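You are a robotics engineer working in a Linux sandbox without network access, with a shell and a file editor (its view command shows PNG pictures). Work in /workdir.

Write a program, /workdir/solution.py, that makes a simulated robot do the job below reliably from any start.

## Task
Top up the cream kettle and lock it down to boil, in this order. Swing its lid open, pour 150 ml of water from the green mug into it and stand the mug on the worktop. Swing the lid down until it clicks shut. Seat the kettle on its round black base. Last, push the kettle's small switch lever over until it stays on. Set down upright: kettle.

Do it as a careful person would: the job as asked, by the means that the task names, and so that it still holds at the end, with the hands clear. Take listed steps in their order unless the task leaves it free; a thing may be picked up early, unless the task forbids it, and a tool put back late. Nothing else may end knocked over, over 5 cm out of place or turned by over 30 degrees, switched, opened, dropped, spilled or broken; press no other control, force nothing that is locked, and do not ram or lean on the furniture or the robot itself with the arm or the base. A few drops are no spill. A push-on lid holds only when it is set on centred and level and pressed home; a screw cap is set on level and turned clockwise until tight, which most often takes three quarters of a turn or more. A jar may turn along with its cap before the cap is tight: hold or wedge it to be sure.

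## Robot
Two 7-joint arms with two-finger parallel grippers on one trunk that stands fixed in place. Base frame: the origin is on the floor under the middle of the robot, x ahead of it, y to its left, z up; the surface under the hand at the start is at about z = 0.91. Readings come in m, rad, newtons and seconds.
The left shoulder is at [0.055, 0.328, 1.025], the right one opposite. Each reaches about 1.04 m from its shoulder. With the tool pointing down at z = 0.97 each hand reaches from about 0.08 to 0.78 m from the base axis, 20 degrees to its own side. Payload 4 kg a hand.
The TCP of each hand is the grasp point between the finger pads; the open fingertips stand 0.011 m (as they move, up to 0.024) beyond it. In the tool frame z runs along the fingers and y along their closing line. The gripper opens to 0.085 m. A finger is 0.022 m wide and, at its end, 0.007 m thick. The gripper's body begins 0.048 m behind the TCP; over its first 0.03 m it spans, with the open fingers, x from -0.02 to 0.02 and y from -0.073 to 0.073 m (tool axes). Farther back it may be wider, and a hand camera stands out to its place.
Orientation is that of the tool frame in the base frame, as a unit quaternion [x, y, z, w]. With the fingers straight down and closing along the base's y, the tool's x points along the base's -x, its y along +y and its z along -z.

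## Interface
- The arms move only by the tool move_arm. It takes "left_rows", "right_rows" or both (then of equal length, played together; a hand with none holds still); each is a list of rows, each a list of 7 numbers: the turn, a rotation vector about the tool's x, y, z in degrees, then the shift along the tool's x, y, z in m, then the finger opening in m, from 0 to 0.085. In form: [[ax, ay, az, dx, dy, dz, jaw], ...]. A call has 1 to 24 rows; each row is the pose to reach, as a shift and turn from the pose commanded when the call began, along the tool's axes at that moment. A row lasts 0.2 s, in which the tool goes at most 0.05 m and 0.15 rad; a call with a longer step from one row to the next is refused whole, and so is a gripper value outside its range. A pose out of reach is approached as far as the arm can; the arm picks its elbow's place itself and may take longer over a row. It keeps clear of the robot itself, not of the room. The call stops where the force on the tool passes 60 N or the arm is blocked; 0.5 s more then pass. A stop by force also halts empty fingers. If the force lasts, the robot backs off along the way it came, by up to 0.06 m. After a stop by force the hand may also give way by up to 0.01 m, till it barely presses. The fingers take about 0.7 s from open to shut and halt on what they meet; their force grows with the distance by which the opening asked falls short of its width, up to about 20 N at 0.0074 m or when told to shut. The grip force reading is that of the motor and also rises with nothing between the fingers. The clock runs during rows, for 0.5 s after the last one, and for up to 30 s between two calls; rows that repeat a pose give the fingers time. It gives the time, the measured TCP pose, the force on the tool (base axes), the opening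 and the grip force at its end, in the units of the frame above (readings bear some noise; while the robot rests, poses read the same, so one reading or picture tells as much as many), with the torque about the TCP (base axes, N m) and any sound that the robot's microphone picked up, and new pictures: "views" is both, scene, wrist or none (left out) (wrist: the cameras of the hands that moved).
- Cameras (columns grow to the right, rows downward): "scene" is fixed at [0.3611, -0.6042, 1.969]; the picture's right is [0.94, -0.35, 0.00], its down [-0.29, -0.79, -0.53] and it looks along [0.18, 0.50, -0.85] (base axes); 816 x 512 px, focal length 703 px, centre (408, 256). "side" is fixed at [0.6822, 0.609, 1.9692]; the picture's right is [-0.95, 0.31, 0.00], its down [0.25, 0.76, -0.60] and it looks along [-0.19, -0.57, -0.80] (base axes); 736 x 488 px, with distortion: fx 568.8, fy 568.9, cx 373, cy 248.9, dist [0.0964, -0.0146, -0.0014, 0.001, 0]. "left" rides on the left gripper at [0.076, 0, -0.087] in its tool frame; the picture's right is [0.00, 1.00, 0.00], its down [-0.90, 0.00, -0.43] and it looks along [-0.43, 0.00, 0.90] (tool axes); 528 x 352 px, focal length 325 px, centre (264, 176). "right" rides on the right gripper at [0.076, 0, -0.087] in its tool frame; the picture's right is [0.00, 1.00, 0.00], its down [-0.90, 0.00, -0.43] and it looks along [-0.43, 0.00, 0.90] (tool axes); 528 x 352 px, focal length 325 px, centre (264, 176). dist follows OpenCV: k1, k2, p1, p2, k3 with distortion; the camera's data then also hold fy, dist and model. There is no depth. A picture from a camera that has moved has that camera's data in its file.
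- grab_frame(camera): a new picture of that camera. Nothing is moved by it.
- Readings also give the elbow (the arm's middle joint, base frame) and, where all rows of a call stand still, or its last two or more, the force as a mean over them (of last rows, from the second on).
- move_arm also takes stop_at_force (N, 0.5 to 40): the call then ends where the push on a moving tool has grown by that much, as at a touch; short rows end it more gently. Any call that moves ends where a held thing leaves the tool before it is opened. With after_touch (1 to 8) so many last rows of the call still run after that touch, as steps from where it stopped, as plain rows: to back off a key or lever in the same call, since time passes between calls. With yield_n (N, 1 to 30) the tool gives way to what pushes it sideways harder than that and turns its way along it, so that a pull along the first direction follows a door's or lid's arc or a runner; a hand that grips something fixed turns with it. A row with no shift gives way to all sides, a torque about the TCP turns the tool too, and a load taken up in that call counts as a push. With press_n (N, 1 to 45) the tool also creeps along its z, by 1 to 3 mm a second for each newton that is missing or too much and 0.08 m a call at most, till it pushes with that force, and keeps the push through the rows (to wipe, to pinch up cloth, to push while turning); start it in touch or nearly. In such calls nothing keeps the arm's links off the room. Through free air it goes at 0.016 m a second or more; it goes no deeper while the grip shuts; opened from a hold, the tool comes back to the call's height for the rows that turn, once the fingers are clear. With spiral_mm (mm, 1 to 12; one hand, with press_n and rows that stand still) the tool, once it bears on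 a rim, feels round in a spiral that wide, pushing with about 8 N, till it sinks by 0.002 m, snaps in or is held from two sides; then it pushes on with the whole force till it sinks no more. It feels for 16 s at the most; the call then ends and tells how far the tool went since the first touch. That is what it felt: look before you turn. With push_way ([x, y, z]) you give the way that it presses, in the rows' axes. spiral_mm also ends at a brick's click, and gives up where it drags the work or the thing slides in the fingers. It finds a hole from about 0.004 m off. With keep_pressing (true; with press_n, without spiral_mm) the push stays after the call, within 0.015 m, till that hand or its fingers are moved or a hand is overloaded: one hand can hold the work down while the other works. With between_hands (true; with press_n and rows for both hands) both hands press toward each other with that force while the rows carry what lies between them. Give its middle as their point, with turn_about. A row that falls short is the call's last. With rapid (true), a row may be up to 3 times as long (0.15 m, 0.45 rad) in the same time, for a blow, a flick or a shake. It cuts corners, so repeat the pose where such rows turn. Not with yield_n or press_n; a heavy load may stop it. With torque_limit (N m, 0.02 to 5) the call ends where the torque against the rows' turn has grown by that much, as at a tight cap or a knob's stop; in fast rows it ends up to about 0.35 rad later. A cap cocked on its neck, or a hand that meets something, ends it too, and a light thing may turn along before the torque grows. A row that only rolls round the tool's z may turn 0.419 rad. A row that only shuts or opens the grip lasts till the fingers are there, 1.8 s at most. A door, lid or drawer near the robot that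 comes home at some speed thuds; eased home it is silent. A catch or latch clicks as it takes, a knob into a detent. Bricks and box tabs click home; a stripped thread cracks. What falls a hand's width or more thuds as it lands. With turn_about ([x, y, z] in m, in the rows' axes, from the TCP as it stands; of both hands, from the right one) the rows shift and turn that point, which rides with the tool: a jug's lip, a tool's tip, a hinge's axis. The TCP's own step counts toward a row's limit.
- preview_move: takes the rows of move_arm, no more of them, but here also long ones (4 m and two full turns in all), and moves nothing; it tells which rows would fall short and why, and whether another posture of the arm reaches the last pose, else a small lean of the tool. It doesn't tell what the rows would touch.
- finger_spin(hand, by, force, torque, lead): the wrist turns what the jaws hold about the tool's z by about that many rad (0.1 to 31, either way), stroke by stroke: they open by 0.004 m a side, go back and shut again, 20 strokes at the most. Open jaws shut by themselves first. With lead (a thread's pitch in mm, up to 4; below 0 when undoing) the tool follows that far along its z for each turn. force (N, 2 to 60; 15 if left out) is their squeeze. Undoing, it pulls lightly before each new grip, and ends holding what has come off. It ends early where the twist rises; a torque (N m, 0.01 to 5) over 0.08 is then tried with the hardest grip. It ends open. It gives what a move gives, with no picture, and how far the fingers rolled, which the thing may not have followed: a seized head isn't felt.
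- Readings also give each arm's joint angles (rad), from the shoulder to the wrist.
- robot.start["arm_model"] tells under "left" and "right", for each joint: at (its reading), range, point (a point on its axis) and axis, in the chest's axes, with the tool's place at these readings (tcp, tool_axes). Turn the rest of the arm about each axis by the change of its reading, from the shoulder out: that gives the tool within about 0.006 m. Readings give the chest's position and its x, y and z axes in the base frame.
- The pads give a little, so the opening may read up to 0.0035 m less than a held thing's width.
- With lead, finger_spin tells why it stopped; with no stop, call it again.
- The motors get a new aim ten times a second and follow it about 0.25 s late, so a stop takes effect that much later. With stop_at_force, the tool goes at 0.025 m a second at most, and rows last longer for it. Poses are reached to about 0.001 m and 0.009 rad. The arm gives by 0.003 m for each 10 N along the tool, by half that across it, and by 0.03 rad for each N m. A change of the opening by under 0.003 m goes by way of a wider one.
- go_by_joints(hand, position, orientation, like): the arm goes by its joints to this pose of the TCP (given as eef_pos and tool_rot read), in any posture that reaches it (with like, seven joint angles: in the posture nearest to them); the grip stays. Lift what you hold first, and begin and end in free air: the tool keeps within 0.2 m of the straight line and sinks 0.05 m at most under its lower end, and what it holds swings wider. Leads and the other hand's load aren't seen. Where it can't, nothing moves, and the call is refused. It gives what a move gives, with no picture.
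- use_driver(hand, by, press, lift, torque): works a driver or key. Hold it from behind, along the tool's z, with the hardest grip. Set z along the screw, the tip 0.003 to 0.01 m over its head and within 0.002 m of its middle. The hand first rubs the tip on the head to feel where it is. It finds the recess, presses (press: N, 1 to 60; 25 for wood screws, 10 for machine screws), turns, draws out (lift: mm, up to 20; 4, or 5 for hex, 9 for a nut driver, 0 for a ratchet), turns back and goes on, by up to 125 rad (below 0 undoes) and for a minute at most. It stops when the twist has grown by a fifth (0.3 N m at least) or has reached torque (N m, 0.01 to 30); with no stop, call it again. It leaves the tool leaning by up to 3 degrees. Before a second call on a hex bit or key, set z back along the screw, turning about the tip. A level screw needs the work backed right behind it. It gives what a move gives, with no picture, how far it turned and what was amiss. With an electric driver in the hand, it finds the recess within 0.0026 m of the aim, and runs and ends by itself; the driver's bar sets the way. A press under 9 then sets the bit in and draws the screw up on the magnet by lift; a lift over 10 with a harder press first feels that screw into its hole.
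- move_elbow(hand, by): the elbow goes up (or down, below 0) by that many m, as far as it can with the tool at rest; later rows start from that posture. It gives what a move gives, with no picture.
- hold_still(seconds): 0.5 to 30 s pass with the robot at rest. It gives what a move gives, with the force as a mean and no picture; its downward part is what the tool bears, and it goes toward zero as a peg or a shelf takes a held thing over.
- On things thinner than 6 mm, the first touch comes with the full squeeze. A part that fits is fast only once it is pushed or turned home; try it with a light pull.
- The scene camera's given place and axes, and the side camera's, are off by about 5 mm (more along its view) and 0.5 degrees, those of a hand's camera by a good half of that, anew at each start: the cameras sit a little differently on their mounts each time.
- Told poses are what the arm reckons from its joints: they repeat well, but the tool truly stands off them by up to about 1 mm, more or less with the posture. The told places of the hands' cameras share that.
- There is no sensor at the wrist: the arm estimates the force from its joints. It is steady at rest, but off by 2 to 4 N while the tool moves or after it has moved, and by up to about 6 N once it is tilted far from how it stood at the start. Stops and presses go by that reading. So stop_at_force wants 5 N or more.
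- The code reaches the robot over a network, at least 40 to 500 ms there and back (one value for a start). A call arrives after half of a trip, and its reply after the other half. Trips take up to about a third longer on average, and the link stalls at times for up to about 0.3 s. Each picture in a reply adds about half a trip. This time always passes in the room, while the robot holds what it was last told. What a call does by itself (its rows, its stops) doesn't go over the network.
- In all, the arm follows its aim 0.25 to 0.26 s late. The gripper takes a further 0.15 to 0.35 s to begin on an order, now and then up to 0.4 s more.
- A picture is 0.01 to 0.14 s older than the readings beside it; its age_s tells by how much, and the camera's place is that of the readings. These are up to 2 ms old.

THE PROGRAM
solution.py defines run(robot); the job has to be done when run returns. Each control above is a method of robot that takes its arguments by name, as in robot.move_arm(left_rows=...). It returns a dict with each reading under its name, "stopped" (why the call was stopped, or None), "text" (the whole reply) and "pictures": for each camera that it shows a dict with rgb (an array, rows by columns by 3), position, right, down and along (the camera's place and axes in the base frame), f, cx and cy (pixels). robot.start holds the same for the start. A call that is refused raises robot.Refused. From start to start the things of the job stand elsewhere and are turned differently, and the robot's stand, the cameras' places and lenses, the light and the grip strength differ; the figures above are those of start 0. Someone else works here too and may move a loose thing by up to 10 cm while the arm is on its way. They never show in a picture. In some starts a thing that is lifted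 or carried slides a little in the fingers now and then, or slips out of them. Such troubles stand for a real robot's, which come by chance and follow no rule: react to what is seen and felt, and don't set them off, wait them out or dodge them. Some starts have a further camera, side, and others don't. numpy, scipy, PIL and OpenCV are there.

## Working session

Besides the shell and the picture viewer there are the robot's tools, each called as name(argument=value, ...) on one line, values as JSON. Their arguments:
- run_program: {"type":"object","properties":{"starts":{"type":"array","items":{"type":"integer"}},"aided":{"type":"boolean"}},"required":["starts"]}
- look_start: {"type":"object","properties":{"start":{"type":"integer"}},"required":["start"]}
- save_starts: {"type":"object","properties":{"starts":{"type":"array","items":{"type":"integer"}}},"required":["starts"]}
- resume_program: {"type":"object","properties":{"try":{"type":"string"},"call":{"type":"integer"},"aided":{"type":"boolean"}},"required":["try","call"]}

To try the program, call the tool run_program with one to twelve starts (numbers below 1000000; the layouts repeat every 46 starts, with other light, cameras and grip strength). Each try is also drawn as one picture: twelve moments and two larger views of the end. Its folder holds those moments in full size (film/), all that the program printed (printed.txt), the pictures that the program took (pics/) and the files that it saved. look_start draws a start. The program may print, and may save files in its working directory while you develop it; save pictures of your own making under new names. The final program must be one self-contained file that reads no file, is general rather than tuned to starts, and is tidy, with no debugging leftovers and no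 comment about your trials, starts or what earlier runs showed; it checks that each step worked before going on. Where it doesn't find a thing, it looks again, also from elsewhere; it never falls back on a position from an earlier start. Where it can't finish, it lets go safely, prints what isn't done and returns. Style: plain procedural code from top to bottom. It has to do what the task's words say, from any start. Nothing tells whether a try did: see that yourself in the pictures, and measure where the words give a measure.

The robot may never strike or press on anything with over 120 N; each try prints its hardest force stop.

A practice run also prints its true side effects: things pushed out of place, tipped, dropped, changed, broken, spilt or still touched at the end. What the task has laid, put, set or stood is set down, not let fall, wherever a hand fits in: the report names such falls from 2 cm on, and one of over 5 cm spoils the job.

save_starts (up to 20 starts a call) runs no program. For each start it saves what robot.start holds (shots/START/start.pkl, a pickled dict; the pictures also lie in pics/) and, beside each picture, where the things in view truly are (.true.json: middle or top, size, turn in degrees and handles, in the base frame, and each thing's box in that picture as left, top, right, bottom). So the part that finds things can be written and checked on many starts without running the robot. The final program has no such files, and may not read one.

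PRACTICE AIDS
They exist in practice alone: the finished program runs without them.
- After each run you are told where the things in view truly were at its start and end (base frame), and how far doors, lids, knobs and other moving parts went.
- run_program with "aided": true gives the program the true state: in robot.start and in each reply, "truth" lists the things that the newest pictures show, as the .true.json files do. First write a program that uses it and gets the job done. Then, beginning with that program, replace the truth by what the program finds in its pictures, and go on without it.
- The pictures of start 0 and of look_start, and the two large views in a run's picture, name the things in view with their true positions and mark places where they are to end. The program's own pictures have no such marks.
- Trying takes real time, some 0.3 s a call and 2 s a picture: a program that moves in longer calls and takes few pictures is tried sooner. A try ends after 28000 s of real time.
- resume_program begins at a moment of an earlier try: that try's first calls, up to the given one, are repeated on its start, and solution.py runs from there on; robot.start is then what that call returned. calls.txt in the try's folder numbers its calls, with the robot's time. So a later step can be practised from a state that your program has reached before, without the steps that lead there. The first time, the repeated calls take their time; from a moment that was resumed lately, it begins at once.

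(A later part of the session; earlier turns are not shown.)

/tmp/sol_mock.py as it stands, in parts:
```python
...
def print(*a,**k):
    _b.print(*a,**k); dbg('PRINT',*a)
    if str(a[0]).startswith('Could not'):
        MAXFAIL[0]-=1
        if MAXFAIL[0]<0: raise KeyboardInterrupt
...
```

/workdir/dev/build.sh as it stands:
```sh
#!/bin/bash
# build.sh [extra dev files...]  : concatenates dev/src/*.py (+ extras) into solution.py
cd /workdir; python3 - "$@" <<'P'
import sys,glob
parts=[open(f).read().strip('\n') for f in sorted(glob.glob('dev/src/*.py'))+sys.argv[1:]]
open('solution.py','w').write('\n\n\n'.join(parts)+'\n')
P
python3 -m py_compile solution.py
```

resume_program(try="058_start210232", call=144)

```text
start 210232: the program ran to its end; ended at 383 s after 48 calls; force stops 0; side effects: none; picture: runs/059_start210232/film.png
truly, at the start (base frame, m): kettle lid middle [0.529, -0.137, 1.109], turned to -0.0 degrees (shut 0.0, open 82.0); mug middle [0.562, 0.077, 0.957], turned 37.0 degrees; kettle middle [0.534, -0.165, 1.008], turned -79.0 degrees; left kitchen unit worktop top [0.688, -0.047, 0.91], turned -90.0 degrees; kettle base top [0.903, 0.153, 0.927], turned -111.0 degrees; kettle switch middle [0.444, -0.207, 0.932], turned to -0.0 degrees (shut 0.0, open 14.0); microwave power dial middle [0.51, 0.477, 1.044], turned to 180.0 degrees (shut 0.0, open 180.0); microwave timer dial middle [0.51, 0.477, 0.947], turned to 0.0 degrees (shut 0.0, open 300.0); microwave door middle [0.538, 0.706, 0.991], turned to 0.0 degrees (shut 0.0, open 100.0)
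truly, at the end (base frame, m): kettle lid middle [0.53, -0.148, 1.109], turned to -0.0 degrees (shut 0.0, open 82.0); mug middle [0.618, 0.234, 0.957], turned 37.0 degrees; kettle middle [0.535, -0.175, 1.008], turned -79.0 degrees; left kitchen unit worktop top [0.688, -0.047, 0.91], turned -90.0 degrees; kettle base top [0.903, 0.153, 0.927], turned -111.0 degrees; kettle switch middle [0.445, -0.218, 0.932], turned to 0.0 degrees (shut 0.0, open 14.0); microwave power dial middle [0.51, 0.477, 1.044], turned to 180.0 degrees (shut 0.0, open 180.0); microwave timer dial middle [0.51, 0.477, 0.947], turned to 0.0 degrees (shut 0.0, open 300.0)
truly, parts that move: kettle lid turns from 0 (shut) to 82 (open) degrees: -0 at the start, -0 to 82 on the way, -0 at the end; kettle switch turns from 0 (shut) to 14 (open) degrees: -0 at the start, -0 to -0 on the way, 0 at the end; microwave power dial turns from 0 (shut) to 180 (open) degrees: 180 at the start, 180 to 180 on the way, 180 at the end; microwave timer dial turns from 0 (shut) to 300 (open) degrees: 0 at the start, 0 to 0 on the way, 0 at the end; microwave door turns from 0 (shut) to 100 (open) degrees: 0 at the start, 0 to 0 on the way, 0 at the end; tap spout turns from 0 (shut) to 60 (open) degrees: 0 at the start, 0 to 0 on the way, 0 at the end
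Could not shut the lid: the right arm found no free way
Done, with 150 ml poured.
```

```bash
cd /workdir; d=$(ls -d runs/* | tail -1); echo $d; sed 's/F \[[^]]*\] T \[[^]]*\]//' $d/log.txt | cut -c1-260 | head -80; cd dev; ./build.sh
```

```text
runs/059_start210232
  #5 280.9 (59) mo set_jaw<begin r [0.4073, -0.4399, 1.3415]  w 0.0452 0.0 q [1.23, -0.63, 1.48, 1.29, -0.51, 1.6, 1.28]
    like [-0.64, 0.43, -0.44, 1.11, -0.99, 1.75, 0.65]
  #6 286.7 (75) go go_by_joints<swing r [0.5253, -0.2231, 1.3089]  w 0.0452 0.0 dq 0.0 q [-0.64, 0.44, -0.44, 1.11, -1.0, 1.74, 0.65]
    like [-1.13, 0.77, -0.9, 1.53, -1.05, 1.52, 0.95]
  #7 293.8 (100) go go_by_joints<swing r [0.5251, -0.3163, 1.2375]  w 0.0452 0.1 dq 3.02 q [1.89, -0.82, 2.07, 1.57, -0.96, 1.45, 0.91]
  #8 295.0 (105) mo begin<reach r [0.5247, -0.316, 1.2776]  w 0.0452 0.1 q [1.88, -0.77, 2.04, 1.51, -0.99, 1.48, 0.82]
    like [0.7, -0.2, 0.85, 1.32, -1.04, 1.59, 0.64]
  #9 299.1 (118) go go_by_joints<swing r [0.3851, -0.1626, 1.4523]  w 0.0452 0.1 dq 0.02 q [0.68, -0.2, 0.84, 1.31, -1.04, 1.59, 0.64]
    like [-0.47, 0.37, -0.34, 1.12, -1.09, 1.69, 0.46]
  #10 302.8 (133) go go_by_joints<swing r [0.5239, -0.1621, 1.3405]  w 0.0452 0.1 dq 0.01 q [-0.47, 0.37, -0.33, 1.11, -1.09, 1.69, 0.46]
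    like [-1.13, 0.77, -0.9, 1.53, -1.05, 1.52, 0.95]
  #11 309.8 (153) go go_by_joints<swing r [0.5251, -0.3164, 1.2369]  w 0.0452 0.0 dq 3.02 q [1.89, -0.82, 2.07, 1.58, -0.96, 1.45, 0.91]
  #12 311.0 (156) mo begin<reach r [0.5247, -0.3163, 1.2774]  w 0.0452 0.1 q [1.88, -0.77, 2.04, 1.51, -0.99, 1.48, 0.82]
    like [0.68, -0.19, 0.86, 1.34, -1.03, 1.59, 0.69]
  #13 315.2 (170) go go_by_joints<swing r [0.3922, -0.1669, 1.4357]  w 0.0452 0.0 dq 0.01 q [0.67, -0.19, 0.85, 1.34, -1.03, 1.59, 0.68]
    like [-0.51, 0.4, -0.32, 1.17, -1.08, 1.7, 0.55]
  #14 318.9 (188) go go_by_joints<swing r [0.5305, -0.1876, 1.3107]  w 0.0452 0.1 dq 0.01 q [-0.51, 0.4, -0.32, 1.16, -1.07, 1.7, 0.54]
    like [-1.13, 0.77, -0.9, 1.53, -1.05, 1.52, 0.95]
  #15 325.7 (214) go go_by_joints<swing r [0.525, -0.3164, 1.2367]  w 0.0452 0.1 dq 3.02 q [1.89, -0.83, 2.06, 1.58, -0.95, 1.45, 0.91]
  #16 326.9 (218) mo begin<reach r [0.5247, -0.3159, 1.2774]  w 0.0452 0.0 q [1.88, -0.77, 2.03, 1.52, -0.99, 1.48, 0.82]
    like [1.25, -0.7, 1.39, 1.28, -0.42, 1.57, 1.2]
  #17 329.4 (229) go go_by_joints<swing r [0.4065, -0.4405, 1.3416]  w 0.0452 0.1 dq 0.03 q [1.26, -0.72, 1.36, 1.28, -0.39, 1.56, 1.18]
  #18 330.6 (233) ho pause<rest r [0.4067, -0.4404, 1.3415]  w 0.0452 0.1 q [1.26, -0.72, 1.36, 1.28, -0.39, 1.56, 1.18]
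  #23 342.8 (285) mo set_jaw<begin r [0.4067, -0.4403, 1.3415]  w 0.0452 0.0 q [1.26, -0.72, 1.36, 1.28, -0.39, 1.56, 1.18]
    like [0.22, -0.05, 0.31, 1.17, -0.22, 1.58, 0.77]
  #24 346.5 (298) go go_by_joints<swing r [0.4581, -0.2966, 1.3115]  w 0.0452 0.1 dq 0.07 q [0.29, -0.05, 0.37, 1.17, -0.22, 1.58, 0.77]
    like [-0.82, 0.62, -0.75, 1.05, -0.06, 1.61, 0.37]
  #25 349.8 (310) go go_by_joints<swing r [0.552, -0.4237, 1.1082]  w 0.0452 0.1 dq 0.03 q [-0.8, 0.61, -0.72, 1.05, -0.08, 1.61, 0.38]
    like [-1.33, 0.93, -1.53, 1.46, -0.5, 1.19, -0.02]
  #26 352.6 (320) go go_by_joints<swing r [0.5178, -0.3139, 1.2575]  w 0.0452 0.1 dq 0.02 q [-1.33, 0.92, -1.51, 1.46, -0.52, 1.2, -0.0]
  #27 353.7 (323) ho pause<begin r [0.518, -0.3139, 1.2574]  w 0.0452 0.1 q [-1.33, 0.92, -1.51, 1.46, -0.52, 1.2, -0.0]
  #32 358.3 (347) mo feel<reach r [0.5267, -0.2834, 1.194]  w 0.0452 0.2 q [-1.28, 0.98, -1.46, 1.62, -0.51, 1.04, 0.12]
  #37 362.2 (368) mo feel<reach r [0.5393, -0.2343, 1.1877]  w 0.0452 0.1 q [-1.2, 0.97, -1.46, 1.67, -0.55, 0.91, 0.15]
  #38 363.5 (374) mo set_jaw<pinch r [0.5392, -0.2339, 1.1873]  w 0.0241 29.3 q [-1.2, 0.97, -1.46, 1.67, -0.55, 0.91, 0.15]
  #39 368.5 (393) mo swing_lid<shut_lid r [0.5198, -0.1389, 1.1534]  w 0.0241 29.0 q [-0.42, 0.22, -1.04, 1.48, 0.32, 1.1, -0.47]
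  #40 370.2 (402) mo feel<swing_lid r [0.5191, -0.1359, 1.1488]  w 0.0235 28.8 q [-0.27, 0.24, -0.99, 1.47, 0.47, 1.16, -0.57] heard: click
  #41 372.0 (411) mo set_jaw<let_go r [0.5191, -0.1359, 1.1488]  w 0.0455 0.2 q [-0.27, 0.24, -0.99, 1.47, 0.47, 1.16, -0.57]
  #42 374.6 (419) mo let_go<stand_back r [0.4796, -0.1386, 1.2844]  w 0.0455 0.0 q [-0.2, 0.19, -0.99, 1.06, 0.42, 1.58, -0.46]
    like [1.25, -0.7, 1.39, 1.28, -0.42, 1.57, 1.2]
  #43 381.4 (450) go go_by_joints<swing r [0.4069, -0.4402, 1.3415]  w 0.0455 0.0 dq 0.04 q [1.26, -0.72, 1.35, 1.28, -0.38, 1.55, 1.17]
  #44 382.5 (455) ho pause<rest r [0.4068, -0.4401, 1.3416]  w 0.0455 0.1 q [1.26, -0.72, 1.35, 1.28, -0.38, 1.55, 1.17]
```

```bash
cd /workdir; awk 'length>120' solution.py; grep -nE "pickle|truth|dbg|development" solution.py; cp -r dev/src dev/src_v13; cp solution.py dev/solution_v13.py; wc -l solution.py; ls runs | tail -60; python3 -m pyflakes solution.py 2>&1 | head
```

```text
1647 solution.py
051_start25345
051_start259012
051_start266214
051_start355567
051_start433824
051_start476286
051_start53976
051_start581489
051_start618653
051_start741519
051_start744232
051_start901245
052_start198806
052_start355567
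052_start35778
052_start45
052_start56807
053_start121071
053_start178966
053_start412754
053_start518685
053_start542356
053_start544231
053_start632147
053_start714960
053_start778609
053_start796310
053_start898981
053_start900843
054_start322062
054_start542356
055_start1191
055_start225456
055_start312441
055_start317393
055_start349546
055_start367052
055_start422357
055_start547613
055_start628316
055_start756376
055_start917184
055_start950407
056_start317393
056_start349546
056_start518685
057_start544231
058_start162551
058_start17040
058_start210232
058_start318464
058_start37156
058_start460707
058_start601469
058_start632706
058_start718127
058_start755190
058_start785937
058_start887535
059_start210232
python3.13: No module named pyflakes
```

```bash
cd /workdir; diff dev/solution_v12.py solution.py; python3 - <<'E'
import os,re,random
used=set()
for d in os.listdir('runs'):
    for n in re.findall(r'\d+',d)[1:]: used.add(int(n))
random.seed(1313)
out=[]
for l in [12,0,7,14,23,24,30,32,37,40,43]:
    while True:
        s=random.randrange(2000,21000)*46+l
        if s not in used: break
    out.append(s)
print(out)
E
```

```text
496a497,498
>     for posture in bot.missed[hand]:
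>         costs[np.abs(tracks[:, 0] - posture).max(-1) < 0.8] += 5
620c622
<     """Bring the empty arm to the joint angles through free air."""
---
>     """Bring the empty arm to the joint angles through free air; if it misses them, later plans avoid them."""
626a629
>     bot.missed[hand].append(goal)
656a660
>     bot.missed = {hand: [] for hand in HANDS}
[729112, 407560, 645893, 486740, 539143, 873748, 938844, 653784, 604201, 331792, 338603]
```

run_program(starts=[729112,407560,645893,486740,539143,873748,938844,653784,604201,331792,338603])

```text
start 729112: the program ran to its end; ended at 406 s after 233 calls; force stops 0; side effects: none; picture: runs/060_start729112/film.png
truly, at the start (base frame, m): kettle lid middle [0.529, -0.137, 1.109], turned to -0.0 degrees (shut 0.0, open 82.0); mug middle [0.562, 0.077, 0.957], turned 37.0 degrees; kettle middle [0.534, -0.165, 1.008], turned -79.0 degrees; left kitchen unit worktop top [0.688, -0.047, 0.91], turned -90.0 degrees; kettle base top [0.903, 0.153, 0.927], turned -111.0 degrees; kettle switch middle [0.444, -0.207, 0.932], turned to -0.0 degrees (shut 0.0, open 14.0); microwave power dial middle [0.51, 0.477, 1.044], turned to 180.0 degrees (shut 0.0, open 180.0); microwave timer dial middle [0.51, 0.477, 0.947], turned to 0.0 degrees (shut 0.0, open 300.0); microwave door middle [0.538, 0.706, 0.991], turned to 0.0 degrees (shut 0.0, open 100.0)
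truly, at the end (base frame, m): kettle lid middle [0.886, 0.139, 1.129], turned to -0.0 degrees (shut 0.0, open 82.0); mug middle [0.566, 0.241, 0.957], turned 36.0 degrees; kettle middle [0.884, 0.116, 1.027], turned -106.0 degrees; left kitchen unit worktop top [0.688, -0.047, 0.91], turned -90.0 degrees; kettle switch middle [0.792, 0.123, 0.936], turned to 14.0 degrees (shut 0.0, open 14.0); microwave power dial middle [0.51, 0.477, 1.044], turned to 180.0 degrees (shut 0.0, open 180.0); microwave timer dial middle [0.51, 0.477, 0.947], turned to 0.0 degrees (shut 0.0, open 300.0)
truly, parts that move: kettle lid turns from 0 (shut) to 82 (open) degrees: -0 at the start, -0 to 82 on the way, -0 at the end; kettle switch turns from 0 (shut) to 14 (open) degrees: -0 at the start, -0 to 14 on the way, 14 at the end; microwave power dial turns from 0 (shut) to 180 (open) degrees: 180 at the start, 180 to 180 on the way, 180 at the end; microwave timer dial turns from 0 (shut) to 300 (open) degrees: 0 at the start, 0 to 0 on the way, 0 at the end; microwave door turns from 0 (shut) to 100 (open) degrees: 0 at the start, 0 to 0 on the way, 0 at the end
Done, with 148 ml poured.

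start 407560: the program ran to its end; ended at 457 s after 232 calls; force stops 0; side effects: none; picture: runs/060_start407560/film.png
truly, at the start (base frame, m): kettle lid middle [0.598, -0.155, 1.109], turned to -0.0 degrees (shut 0.0, open 82.0); mug middle [0.36, 0.125, 0.957], turned -122.0 degrees; kettle middle [0.57, -0.158, 1.008], turned -172.0 degrees; left kitchen unit worktop top [0.538, 0.003, 0.91], turned -90.0 degrees; kettle base top [0.575, 0.239, 0.927], turned 69.0 degrees; kettle switch middle [0.533, -0.066, 0.932], turned to -0.0 degrees (shut 0.0, open 14.0); microwave power dial middle [0.36, 0.527, 1.044], turned to 180.0 degrees (shut 0.0, open 180.0); microwave timer dial middle [0.36, 0.527, 0.947], turned to 0.0 degrees (shut 0.0, open 300.0); kettle base middle [0.575, 0.239, 0.921], turned -111.0 degrees; microwave door middle [0.388, 0.756, 0.991], turned to 0.0 degrees (shut 0.0, open 100.0)
truly, at the end (base frame, m): kettle lid middle [0.579, 0.24, 1.125], turned to -0.0 degrees (shut 0.0, open 82.0); mug middle [0.438, 0.128, 0.957], turned 17.0 degrees; kettle middle [0.6, 0.221, 1.024], turned -40.0 degrees; left kitchen unit worktop top [0.538, 0.003, 0.91], turned -90.0 degrees; kettle switch middle [0.556, 0.133, 0.939], turned to 14.0 degrees (shut 0.0, open 14.0); microwave power dial middle [0.36, 0.527, 1.044], turned to 180.0 degrees (shut 0.0, open 180.0); tap spout middle [0.7, -0.67, 1.182], turned to 0.0 degrees (shut 0.0, open 60.0); microwave timer dial middle [0.36, 0.527, 0.947], turned to 0.0 degrees (shut 0.0, open 300.0)
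truly, parts that move: kettle lid turns from 0 (shut) to 82 (open) degrees: -0 at the start, -0 to 82 on the way, -0 at the end; kettle switch turns from 0 (shut) to 14 (open) degrees: -0 at the start, -0 to 14 on the way, 14 at the end; microwave power dial turns from 0 (shut) to 180 (open) degrees: 180 at the start, 180 to 180 on the way, 180 at the end; microwave timer dial turns from 0 (shut) to 300 (open) degrees: 0 at the start, 0 to 0 on the way, 0 at the end; microwave door turns from 0 (shut) to 100 (open) degrees: 0 at the start, 0 to 0 on the way, 0 at the end; tap spout turns from 0 (shut) to 60 (open) degrees: 0 at the start, 0 to 0 on the way, 0 at the end
Done, with 149 ml poured.

start 645893: the program ran to its end; ended at 373 s after 228 calls; force stops 0; side effects: none; picture: runs/060_start645893/film.png
truly, at the start (base frame, m): kettle lid middle [0.485, -0.317, 1.109], turned to -0.0 degrees (shut 0.0, open 82.0); mug middle [0.397, 0.011, 0.957], turned -37.0 degrees; kettle middle [0.475, -0.344, 1.008], turned -110.0 degrees; left kitchen unit worktop top [0.588, -0.097, 0.91], turned -90.0 degrees; kettle base top [0.702, 0.124, 0.927], turned -77.0 degrees; kettle switch middle [0.376, -0.334, 0.932], turned to -0.0 degrees (shut 0.0, open 14.0); microwave power dial middle [0.41, 0.427, 1.044], turned to 180.0 degrees (shut 0.0, open 180.0); microwave timer dial middle [0.41, 0.427, 0.947], turned to 0.0 degrees (shut 0.0, open 300.0); microwave door middle [0.438, 0.656, 0.991], turned to 0.0 degrees (shut 0.0, open 100.0); kettle base middle [0.702, 0.124, 0.921], turned 103.0 degrees
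truly, at the end (base frame, m): kettle lid middle [0.712, 0.121, 1.127], turned to -0.0 degrees (shut 0.0, open 82.0); mug middle [0.542, 0.198, 0.957], turned 48.0 degrees; kettle middle [0.711, 0.091, 1.027], turned -82.0 degrees; left kitchen unit worktop top [0.588, -0.097, 0.91], turned -90.0 degrees; kettle switch middle [0.616, 0.054, 0.945], turned to 14.0 degrees (shut 0.0, open 14.0); microwave power dial middle [0.41, 0.427, 1.044], turned to 180.0 degrees (shut 0.0, open 180.0); microwave timer dial middle [0.41, 0.427, 0.947], turned to 0.0 degrees (shut 0.0, open 300.0); microwave door middle [0.438, 0.656, 0.991], turned to 0.0 degrees (shut 0.0, open 100.0)
truly, parts that move: kettle lid turns from 0 (shut) to 82 (open) degrees: -0 at the start, -0 to 82 on the way, -0 at the end; kettle switch turns from 0 (shut) to 14 (open) degrees: -0 at the start, -0 to 14 on the way, 14 at the end; microwave power dial turns from 0 (shut) to 180 (open) degrees: 180 at the start, 180 to 180 on the way, 180 at the end; microwave timer dial turns from 0 (shut) to 300 (open) degrees: 0 at the start, 0 to 0 on the way, 0 at the end; microwave door turns from 0 (shut) to 100 (open) degrees: 0 at the start, 0 to 0 on the way, 0 at the end; tap spout turns from 0 (shut) to 60 (open) degrees: 0 at the start, 0 to 0 on the way, 0 at the end
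Done, with 149 ml poured.

start 486740: the program ran to its end; ended at 511 s after 260 calls; force stops 0; side effects: none; picture: runs/060_start486740/film.png
truly, at the start (base frame, m): kettle lid middle [0.565, -0.272, 1.109], turned to -0.0 degrees (shut 0.0, open 82.0); mug middle [0.512, 0.196, 0.957], turned -83.0 degrees; kettle middle [0.584, -0.293, 1.008], turned -46.0 degrees; left kitchen unit worktop top [0.588, -0.047, 0.91], turned -90.0 degrees; kettle base top [0.782, 0.206, 0.927], turned 122.0 degrees; kettle switch middle [0.53, -0.377, 0.932], turned to -0.0 degrees (shut 0.0, open 14.0); microwave power dial middle [0.41, 0.477, 1.044], turned to 180.0 degrees (shut 0.0, open 180.0); microwave timer dial middle [0.41, 0.477, 0.947], turned to 0.0 degrees (shut 0.0, open 300.0); microwave door middle [0.438, 0.706, 0.991], turned to 0.0 degrees (shut 0.0, open 100.0)
truly, at the end (base frame, m): kettle lid middle [0.783, 0.205, 1.125], turned to -0.0 degrees (shut 0.0, open 82.0); mug middle [0.547, 0.25, 0.957], turned 40.0 degrees; kettle middle [0.787, 0.177, 1.024], turned -80.0 degrees; left kitchen unit worktop top [0.588, -0.047, 0.91], turned -90.0 degrees; kettle switch middle [0.697, 0.138, 0.939], turned to 14.0 degrees (shut 0.0, open 14.0); microwave power dial middle [0.41, 0.477, 1.044], turned to 180.0 degrees (shut 0.0, open 180.0); microwave timer dial middle [0.41, 0.477, 0.947], turned to 0.0 degrees (shut 0.0, open 300.0); microwave door middle [0.438, 0.706, 0.991], turned to 0.0 degrees (shut 0.0, open 100.0)
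truly, parts that move: kettle lid turns from 0 (shut) to 82 (open) degrees: -0 at the start, -0 to 82 on the way, -0 at the end; kettle switch turns from 0 (shut) to 14 (open) degrees: -0 at the start, -0 to 14 on the way, 14 at the end; microwave power dial turns from 0 (shut) to 180 (open) degrees: 180 at the start, 180 to 180 on the way, 180 at the end; microwave timer dial turns from 0 (shut) to 300 (open) degrees: 0 at the start, 0 to 0 on the way, 0 at the end; microwave door turns from 0 (shut) to 100 (open) degrees: 0 at the start, 0 to 0 on the way, 0 at the end; tap spout turns from 0 (shut) to 60 (open) degrees: 0 at the start, 0 to 0 on the way, 0 at the end
Done, with 151 ml poured.

start 539143: the program ran to its end; ended at 766 s after 492 calls; force stops 0; side effects: tea mug tipped; spilled 198 ml or g; something was spilt; picture: runs/060_start539143/film.png
truly, at the start (base frame, m): kettle lid middle [0.5, -0.219, 1.109], turned to -0.0 degrees (shut 0.0, open 82.0); mug middle [0.379, 0.084, 0.957], turned 165.0 degrees; kettle middle [0.51, -0.192, 1.008], turned 70.0 degrees; left kitchen unit worktop top [0.588, -0.097, 0.91], turned -90.0 degrees; kettle base top [0.717, 0.192, 0.927], turned -63.0 degrees; kettle switch middle [0.609, -0.203, 0.932], turned to -0.0 degrees (shut 0.0, open 14.0); microwave power dial middle [0.41, 0.427, 1.044], turned to 180.0 degrees (shut 0.0, open 180.0); microwave timer dial middle [0.41, 0.427, 0.947], turned to 0.0 degrees (shut 0.0, open 300.0); microwave door middle [0.438, 0.656, 0.991], turned to 0.0 degrees (shut 0.0, open 100.0); kettle base middle [0.717, 0.192, 0.921], turned 117.0 degrees
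truly, at the end (base frame, m): kettle lid middle [0.534, -0.148, 1.166], turned to 81.9 degrees (shut 0.0, open 82.0); mug middle [0.56, 0.119, 0.941], turned 20.0 degrees; kettle middle [0.536, -0.127, 1.008], turned -98.0 degrees; kettle base top [0.717, 0.192, 0.927], turned -63.0 degrees; kettle switch middle [0.438, -0.137, 0.932], turned to 0.0 degrees (shut 0.0, open 14.0); microwave power dial middle [0.41, 0.427, 1.044], turned to 180.0 degrees (shut 0.0, open 180.0); microwave timer dial middle [0.41, 0.427, 0.947], turned to 0.0 degrees (shut 0.0, open 300.0); microwave door middle [0.438, 0.656, 0.991], turned to 0.0 degrees (shut 0.0, open 100.0)
truly, parts that move: kettle lid turns from 0 (shut) to 82 (open) degrees: -0 at the start, -0 to 82 on the way, 81.9 at the end; kettle switch turns from 0 (shut) to 14 (open) degrees: -0 at the start, -0 to -0 on the way, 0 at the end; microwave power dial turns from 0 (shut) to 180 (open) degrees: 180 at the start, 180 to 180 on the way, 180 at the end; microwave timer dial turns from 0 (shut) to 300 (open) degrees: 0 at the start, 0 to 0 on the way, 0 at the end; microwave door turns from 0 (shut) to 100 (open) degrees: 0 at the start, 0 to 0 on the way, 0 at the end
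Could not pour the water: the mug is not between the fingers
Could not find the things: no mug is in sight
Could not find the things: no mug is in sight
Could not find the things: no mug is in sight
Could not find the things: no mug is in sight
Could not find the things: no mug is in sight
Could not find the things: no mug is in sight
Could not find the things: no mug is in sight
Could not find the things: no mug is in sight
Could not find the things: no mug is in sight
Could not find the things: no mug is in sight
Not done: pour the water, shut the lid, seat the kettle, switch it on

start 873748: the program ran to its end; ended at 432 s after 233 calls; force stops 0; side effects: none; picture: runs/060_start873748/film.png
truly, at the start (base frame, m): kettle lid middle [0.498, -0.25, 1.109], turned to -0.0 degrees (shut 0.0, open 82.0); mug middle [0.427, 0.203, 0.957], turned -14.0 degrees; kettle middle [0.523, -0.238, 1.008], turned 27.0 degrees; left kitchen unit worktop top [0.588, -0.097, 0.91], turned -90.0 degrees; kettle base top [0.694, 0.08, 0.927], turned -160.0 degrees; kettle switch middle [0.588, -0.313, 0.932], turned to -0.0 degrees (shut 0.0, open 14.0); microwave power dial middle [0.41, 0.427, 1.044], turned to 180.0 degrees (shut 0.0, open 180.0); microwave timer dial middle [0.41, 0.427, 0.947], turned to 0.0 degrees (shut 0.0, open 300.0); microwave door middle [0.438, 0.656, 0.991], turned to 0.0 degrees (shut 0.0, open 100.0)
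truly, at the end (base frame, m): kettle lid middle [0.696, 0.077, 1.125], turned to -0.0 degrees (shut 0.0, open 82.0); mug middle [0.546, 0.192, 0.957], turned 40.0 degrees; kettle middle [0.7, 0.049, 1.024], turned -81.0 degrees; left kitchen unit worktop top [0.588, -0.097, 0.91], turned -90.0 degrees; kettle switch middle [0.609, 0.011, 0.939], turned to 14.0 degrees (shut 0.0, open 14.0); microwave power dial middle [0.41, 0.427, 1.044], turned to 180.0 degrees (shut 0.0, open 180.0); microwave timer dial middle [0.41, 0.427, 0.947], turned to 0.0 degrees (shut 0.0, open 300.0); microwave door middle [0.438, 0.656, 0.991], turned to 0.0 degrees (shut 0.0, open 100.0)
truly, parts that move: kettle lid turns from 0 (shut) to 82 (open) degrees: -0 at the start, -0 to 82 on the way, -0 at the end; kettle switch turns from 0 (shut) to 14 (open) degrees: -0 at the start, -0 to 14 on the way, 14 at the end; microwave power dial turns from 0 (shut) to 180 (open) degrees: 180 at the start, 180 to 180 on the way, 180 at the end; microwave timer dial turns from 0 (shut) to 300 (open) degrees: 0 at the start, 0 to 0 on the way, 0 at the end; microwave door turns from 0 (shut) to 100 (open) degrees: 0 at the start, 0 to 0 on the way, 0 at the end
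Done, with 149 ml poured.

start 938844: the program ran to its end; ended at 450 s after 231 calls; force stops 0; side effects: none; picture: runs/060_start938844/film.png
truly, at the start (base frame, m): kettle lid middle [0.64, -0.304, 1.109], turned to -0.0 degrees (shut 0.0, open 82.0); mug middle [0.354, 0.281, 0.957], turned -20.0 degrees; kettle middle [0.626, -0.329, 1.008], turned -118.0 degrees; left kitchen unit worktop top [0.538, -0.047, 0.91], turned -90.0 degrees; kettle base top [0.549, 0.087, 0.927], turned 4.0 degrees; kettle switch middle [0.53, -0.305, 0.932], turned to -0.0 degrees (shut 0.0, open 14.0); microwave power dial middle [0.36, 0.477, 1.044], turned to 180.0 degrees (shut 0.0, open 180.0); microwave timer dial middle [0.36, 0.477, 0.947], turned to 0.0 degrees (shut 0.0, open 300.0); kettle base middle [0.549, 0.087, 0.921], turned -176.0 degrees; microwave door middle [0.388, 0.706, 0.991], turned to 0.0 degrees (shut 0.0, open 100.0)
truly, at the end (base frame, m): kettle lid middle [0.551, 0.084, 1.125], turned to -0.0 degrees (shut 0.0, open 82.0); mug middle [0.485, 0.247, 0.957], turned 40.0 degrees; kettle middle [0.546, 0.057, 1.024], turned -100.0 degrees; left kitchen unit worktop top [0.538, -0.047, 0.91], turned -90.0 degrees; kettle switch middle [0.448, 0.051, 0.939], turned to 14.0 degrees (shut 0.0, open 14.0); microwave power dial middle [0.36, 0.477, 1.044], turned to 180.0 degrees (shut 0.0, open 180.0); microwave timer dial middle [0.36, 0.477, 0.947], turned to 0.0 degrees (shut 0.0, open 300.0); microwave plug middle [0.822, 0.5, 1.22], turned -90.0 degrees; tap spout middle [0.7, -0.72, 1.182], turned to 0.0 degrees (shut 0.0, open 60.0); microwave door middle [0.388, 0.706, 0.991], turned to 0.0 degrees (shut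 0.0, open 100.0)
truly, parts that move: kettle lid turns from 0 (shut) to 82 (open) degrees: -0 at the start, -0 to 82 on the way, -0 at the end; kettle switch turns from 0 (shut) to 14 (open) degrees: -0 at the start, -0 to 14 on the way, 14 at the end; microwave power dial turns from 0 (shut) to 180 (open) degrees: 180 at the start, 180 to 180 on the way, 180 at the end; microwave timer dial turns from 0 (shut) to 300 (open) degrees: 0 at the start, 0 to 0 on the way, 0 at the end; microwave door turns from 0 (shut) to 100 (open) degrees: 0 at the start, 0 to 0 on the way, 0 at the end; tap spout turns from 0 (shut) to 60 (open) degrees: 0 at the start, 0 to 0 on the way, 0 at the end; tap lever turns from 0 (shut) to 40 (open) degrees: -0 at the start, -0 to -0 on the way, -0 at the end
Done, with 152 ml poured.

start 653784: the program ran to its end; ended at 563 s after 279 calls; force stops 0; side effects: none; picture: runs/060_start653784/film.png
truly, at the start (base frame, m): kettle lid middle [0.452, -0.277, 1.109], turned to -0.0 degrees (shut 0.0, open 82.0); mug middle [0.564, 0.108, 0.957], turned 106.0 degrees; kettle middle [0.434, -0.256, 1.008], turned 132.0 degrees; left kitchen unit worktop top [0.638, -0.047, 0.91], turned -90.0 degrees; kettle base top [0.78, 0.102, 0.927], turned -100.0 degrees; kettle switch middle [0.489, -0.173, 0.932], turned to -0.0 degrees (shut 0.0, open 14.0); microwave power dial middle [0.46, 0.477, 1.044], turned to 180.0 degrees (shut 0.0, open 180.0); microwave timer dial middle [0.46, 0.477, 0.947], turned to 0.0 degrees (shut 0.0, open 300.0); microwave door middle [0.488, 0.706, 0.991], turned to 0.0 degrees (shut 0.0, open 100.0)
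truly, at the end (base frame, m): kettle lid middle [0.774, 0.089, 1.129], turned to -0.0 degrees (shut 0.0, open 82.0); mug middle [0.545, 0.191, 0.957], turned 41.0 degrees; kettle middle [0.773, 0.068, 1.027], turned -100.0 degrees; left kitchen unit worktop top [0.638, -0.047, 0.91], turned -90.0 degrees; kettle switch middle [0.68, 0.066, 0.937], turned to 14.0 degrees (shut 0.0, open 14.0); microwave power dial middle [0.46, 0.477, 1.044], turned to 180.0 degrees (shut 0.0, open 180.0); microwave timer dial middle [0.46, 0.477, 0.947], turned to 0.0 degrees (shut 0.0, open 300.0); microwave door middle [0.488, 0.706, 0.991], turned to 0.0 degrees (shut 0.0, open 100.0)
truly, parts that move: kettle lid turns from 0 (shut) to 82 (open) degrees: -0 at the start, -0 to 82 on the way, -0 at the end; kettle switch turns from 0 (shut) to 14 (open) degrees: -0 at the start, -0 to 14 on the way, 14 at the end; microwave power dial turns from 0 (shut) to 180 (open) degrees: 180 at the start, 180 to 180 on the way, 180 at the end; microwave timer dial turns from 0 (shut) to 300 (open) degrees: 0 at the start, 0 to 0 on the way, 0 at the end; microwave door turns from 0 (shut) to 100 (open) degrees: 0 at the start, 0 to 0 on the way, 0 at the end
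Done, with 148 ml poured.

start 604201: the program ran to its end; ended at 432 s after 232 calls; force stops 0; side effects: none; picture: runs/060_start604201/film.png
truly, at the start (base frame, m): kettle lid middle [0.726, -0.385, 1.109], turned to -0.0 degrees (shut 0.0, open 82.0); mug middle [0.433, 0.233, 0.957], turned 171.0 degrees; kettle middle [0.702, -0.369, 1.008], turned 148.0 degrees; left kitchen unit worktop top [0.538, -0.097, 0.91], turned -90.0 degrees; kettle base top [0.741, 0.134, 0.927], turned -9.0 degrees; kettle switch middle [0.733, -0.275, 0.932], turned to -0.0 degrees (shut 0.0, open 14.0); microwave power dial middle [0.36, 0.427, 1.044], turned to 180.0 degrees (shut 0.0, open 180.0); microwave timer dial middle [0.36, 0.427, 0.947], turned to 0.0 degrees (shut 0.0, open 300.0); kettle base middle [0.741, 0.134, 0.921], turned 171.0 degrees; microwave plug middle [0.822, 0.45, 1.22], turned -90.0 degrees; kettle base plug middle [0.838, -0.02, 1.08], turned -90.0 degrees; kettle base cord middle [0.783, -0.028, 0.949]; microwave cord middle [0.788, 0.504, 0.949]
truly, at the end (base frame, m): kettle lid middle [0.742, 0.134, 1.125], turned to -0.0 degrees (shut 0.0, open 82.0); mug middle [0.54, 0.192, 0.957], turned 43.0 degrees; kettle middle [0.747, 0.107, 1.024], turned -80.0 degrees; left kitchen unit worktop top [0.538, -0.097, 0.91], turned -90.0 degrees; kettle switch middle [0.657, 0.067, 0.939], turned to 14.0 degrees (shut 0.0, open 14.0); microwave power dial middle [0.36, 0.427, 1.044], turned to 180.0 degrees (shut 0.0, open 180.0); microwave timer dial middle [0.36, 0.427, 0.947], turned to 0.0 degrees (shut 0.0, open 300.0); microwave door middle [0.388, 0.656, 0.991], turned to 0.0 degrees (shut 0.0, open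 100.0); microwave plug middle [0.822, 0.45, 1.22], turned -90.0 degrees
truly, parts that move: kettle lid turns from 0 (shut) to 82 (open) degrees: -0 at the start, -0 to 82 on the way, -0 at the end; kettle switch turns from 0 (shut) to 14 (open) degrees: -0 at the start, -0 to 14 on the way, 14 at the end; microwave power dial turns from 0 (shut) to 180 (open) degrees: 180 at the start, 180 to 180 on the way, 180 at the end; microwave timer dial turns from 0 (shut) to 300 (open) degrees: 0 at the start, 0 to 0 on the way, 0 at the end; microwave door turns from 0 (shut) to 100 (open) degrees: 0 at the start, 0 to 0 on the way, 0 at the end; tap spout turns from 0 (shut) to 60 (open) degrees: 0 at the start, 0 to 0 on the way, 0 at the end
Done, with 148 ml poured.

start 331792: the program ran to its end; ended at 316 s after 200 calls; force stops 0; side effects: none; picture: runs/060_start331792/film.png
truly, at the start (base frame, m): kettle lid middle [0.572, -0.068, 1.109], turned to -0.0 degrees (shut 0.0, open 82.0); mug middle [0.509, 0.21, 0.957], turned 35.0 degrees; kettle middle [0.577, -0.096, 1.008], turned -79.0 degrees; left kitchen unit worktop top [0.688, 0.053, 0.91], turned -90.0 degrees; kettle base top [0.734, 0.237, 0.927], turned 88.0 degrees; kettle switch middle [0.486, -0.137, 0.932], turned to -0.0 degrees (shut 0.0, open 14.0); microwave power dial middle [0.51, 0.577, 1.044], turned to 180.0 degrees (shut 0.0, open 180.0); microwave timer dial middle [0.51, 0.577, 0.947], turned to 0.0 degrees (shut 0.0, open 300.0); kettle base middle [0.734, 0.237, 0.921], turned -92.0 degrees
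truly, at the end (base frame, m): kettle lid middle [0.738, 0.236, 1.125], turned to -0.0 degrees (shut 0.0, open 82.0); mug middle [0.51, 0.208, 0.957], turned 34.0 degrees; kettle middle [0.751, 0.211, 1.024], turned -61.0 degrees; left kitchen unit worktop top [0.688, 0.053, 0.91], turned -90.0 degrees; kettle switch middle [0.679, 0.144, 0.939], turned to 14.0 degrees (shut 0.0, open 14.0); microwave power dial middle [0.51, 0.577, 1.044], turned to 180.0 degrees (shut 0.0, open 180.0); microwave timer dial middle [0.51, 0.577, 0.947], turned to 0.0 degrees (shut 0.0, open 300.0)
truly, parts that move: kettle lid turns from 0 (shut) to 82 (open) degrees: -0 at the start, -0 to 82 on the way, -0 at the end; kettle switch turns from 0 (shut) to 14 (open) degrees: -0 at the start, -0 to 14 on the way, 14 at the end; microwave power dial turns from 0 (shut) to 180 (open) degrees: 180 at the start, 180 to 180 on the way, 180 at the end; microwave timer dial turns from 0 (shut) to 300 (open) degrees: 0 at the start, 0 to 0 on the way, 0 at the end
Done, with 152 ml poured.

start 338603: the program ran to its end; ended at 371 s after 199 calls; force stops 0; side effects: none; picture: runs/060_start338603/film.png
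truly, at the start (base frame, m): kettle lid middle [0.547, -0.354, 1.109], turned to -0.0 degrees (shut 0.0, open 82.0); mug middle [0.368, 0.061, 0.957], turned -98.0 degrees; kettle middle [0.526, -0.336, 1.008], turned 140.0 degrees; left kitchen unit worktop top [0.588, -0.047, 0.91], turned -90.0 degrees; kettle base top [0.626, 0.102, 0.927], turned 114.0 degrees; kettle switch middle [0.57, -0.246, 0.932], turned to -0.0 degrees (shut 0.0, open 14.0); microwave power dial middle [0.41, 0.477, 1.044], turned to 180.0 degrees (shut 0.0, open 180.0); microwave timer dial middle [0.41, 0.477, 0.947], turned to 0.0 degrees (shut 0.0, open 300.0); microwave door middle [0.438, 0.706, 0.991], turned to 0.0 degrees (shut 0.0, open 100.0); kettle base middle [0.626, 0.102, 0.921], turned -66.0 degrees
truly, at the end (base frame, m): kettle lid middle [0.63, 0.097, 1.125], turned to -0.0 degrees (shut 0.0, open 82.0); mug middle [0.365, 0.06, 0.957], turned -99.0 degrees; kettle middle [0.643, 0.072, 1.024], turned -61.0 degrees; left kitchen unit worktop top [0.588, -0.047, 0.91], turned -90.0 degrees; kettle switch middle [0.571, 0.005, 0.939], turned to 14.0 degrees (shut 0.0, open 14.0); microwave power dial middle [0.41, 0.477, 1.044], turned to 180.0 degrees (shut 0.0, open 180.0); microwave timer dial middle [0.41, 0.477, 0.947], turned to 0.0 degrees (shut 0.0, open 300.0); microwave door middle [0.438, 0.706, 0.991], turned to 0.0 degrees (shut 0.0, open 100.0)
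truly, parts that move: kettle lid turns from 0 (shut) to 82 (open) degrees: -0 at the start, -0 to 82 on the way, -0 at the end; kettle switch turns from 0 (shut) to 14 (open) degrees: -0 at the start, -0 to 14 on the way, 14 at the end; microwave power dial turns from 0 (shut) to 180 (open) degrees: 180 at the start, 180 to 180 on the way, 180 at the end; microwave timer dial turns from 0 (shut) to 300 (open) degrees: 0 at the start, 0 to 0 on the way, 0 at the end; microwave door turns from 0 (shut) to 100 (open) degrees: 0 at the start, 0 to 0 on the way, 0 at the end
Done, with 147 ml poured.
```

```bash
cd /workdir; cat runs/060_start539143/calls.txt | head -150 | cut -c1-200; ls runs/060_start539143/pics | head -80
```

```text
1 3.6 s go_by_joints
2 12.8 s go_by_joints
3 14.0 s hold_still
4 20.1 s go_by_joints
5 21.4 s hold_still
6 21.6 s grab_frame
7 21.8 s grab_frame
8 22.1 s grab_frame
9 22.3 s grab_frame
10 39.0 s move_arm
11 47.1 s go_by_joints
12 48.3 s hold_still
13 48.5 s grab_frame
14 48.8 s grab_frame
15 49.2 s grab_frame
16 49.4 s grab_frame
17 54.5 s move_arm
18 54.7 s grab_frame
19 55.0 s grab_frame
20 55.2 s grab_frame
21 55.4 s grab_frame
22 59.9 s move_arm
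23 61.6 s move_arm
24 61.8 s grab_frame
25 63.4 s move_arm
26 63.5 s grab_frame
27 69.1 s move_arm
28 71.6 s move_arm
29 72.8 s move_arm
30 73.0 s grab_frame
31 74.6 s move_arm
32 76.7 s move_arm
33 78.0 s move_arm
34 80.7 s move_arm
35 85.7 s go_by_joints
36 87.0 s hold_still
37 87.1 s grab_frame
38 87.4 s grab_frame
39 87.7 s grab_frame
40 87.9 s grab_frame
41 96.3 s move_arm
42 100.7 s go_by_joints
43 102.0 s hold_still
44 102.3 s grab_frame
45 102.5 s grab_frame
46 102.8 s grab_frame
47 103.0 s grab_frame
48 107.9 s move_arm
49 108.0 s grab_frame
50 108.3 s grab_frame
51 108.5 s grab_frame
52 108.8 s grab_frame
53 112.6 s move_arm
54 115.7 s move_arm
55 120.4 s move_arm
56 122.4 s move_arm
57 125.1 s move_arm
58 129.0 s go_by_joints
59 130.3 s hold_still
60 130.4 s grab_frame
61 130.7 s grab_frame
62 130.9 s grab_frame
63 131.2 s grab_frame
64 138.1 s move_arm
65 146.7 s go_by_joints
66 147.9 s hold_still
67 148.1 s grab_frame
68 148.4 s grab_frame
69 148.6 s grab_frame
70 148.8 s grab_frame
71 153.9 s move_arm
72 154.0 s grab_frame
73 154.3 s grab_frame
74 154.5 s grab_frame
75 154.7 s grab_frame
76 158.8 s move_arm
77 160.8 s move_arm
78 166.2 s move_arm
79 168.1 s move_arm
80 169.5 s move_arm
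81 172.2 s move_arm
82 176.7 s go_by_joints
83 178.0 s hold_still
84 178.1 s grab_frame
85 178.4 s grab_frame
86 178.6 s grab_frame
87 178.8 s grab_frame
88 183.0 s move_arm
89 190.2 s go_by_joints
90 191.5 s hold_still
91 191.6 s grab_frame
92 191.9 s grab_frame
93 192.1 s grab_frame
94 192.3 s grab_frame
95 197.3 s move_arm
96 197.5 s grab_frame
97 197.8 s grab_frame
98 198.0 s grab_frame
99 198.3 s grab_frame
100 201.7 s move_arm
101 203.1 s move_arm
102 205.9 s move_arm
103 207.8 s move_arm
104 209.9 s move_arm
105 212.4 s move_arm
106 214.9 s go_by_joints
107 222.2 s go_by_joints
108 223.4 s hold_still
109 223.6 s grab_frame
110 223.8 s grab_frame
111 224.1 s grab_frame
112 224.3 s grab_frame
113 226.7 s move_arm
114 236.9 s go_by_joints
115 238.2 s hold_still
116 238.4 s grab_frame
117 238.6 s grab_frame
118 238.9 s grab_frame
119 239.1 s grab_frame
120 243.7 s move_arm
121 243.9 s grab_frame
122 244.1 s grab_frame
123 244.4 s grab_frame
124 244.6 s grab_frame
125 248.9 s move_arm
126 250.8 s move_arm
127 251.0 s grab_frame
128 254.8 s move_arm
129 256.4 s move_arm
130 258.9 s move_arm
131 267.9 s go_by_joints
132 269.2 s hold_still
133 269.4 s grab_frame
134 269.6 s grab_frame
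135 269.9 s grab_frame
136 270.1 s grab_frame
137 272.6 s move_arm
138 276.1 s go_by_joints
139 277.4 s hold_still
140 277.6 s grab_frame
141 277.8 s grab_frame
142 278.1 s grab_frame
143 278.3 s grab_frame
144 280.7 s move_arm
145 283.9 s go_by_joints
146 285.2 s hold_still
147 285.3 s grab_frame
148 285.6 s grab_frame
149 285.9 s grab_frame
150 286.1 s grab_frame
000_left.json
000_left.png
000_right.json
000_right.png
000_scene.json
000_scene.png
000_side.json
000_side.png
008_scene.json
008_scene.png
009_right.json
009_right.png
010_left.json
010_left.png
011_side.json
011_side.png
017_scene.json
017_scene.png
018_right.json
018_right.png
019_left.json
019_left.png
020_side.json
020_side.png
023_scene.json
023_scene.png
024_right.json
024_right.png
025_left.json
025_left.png
026_side.json
026_side.png
030_left.json
030_left.png
032_left.json
032_left.png
037_left.json
037_left.png
047_scene.json
047_scene.png
048_right.json
048_right.png
049_left.json
049_left.png
050_side.json
050_side.png
056_scene.json
056_scene.png
057_right.json
057_right.png
058_left.json
058_left.png
059_side.json
059_side.png
062_scene.json
062_scene.png
063_right.json
063_right.png
064_left.json
064_left.png
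065_side.json
065_side.png
076_scene.json
076_scene.png
077_right.json
077_right.png
078_left.json
078_left.png
079_side.json
079_side.png
085_scene.json
085_scene.png
086_right.json
086_right.png
087_left.json
087_left.png
088_side.json
088_side.png
090_scene.json
090_scene.png
```

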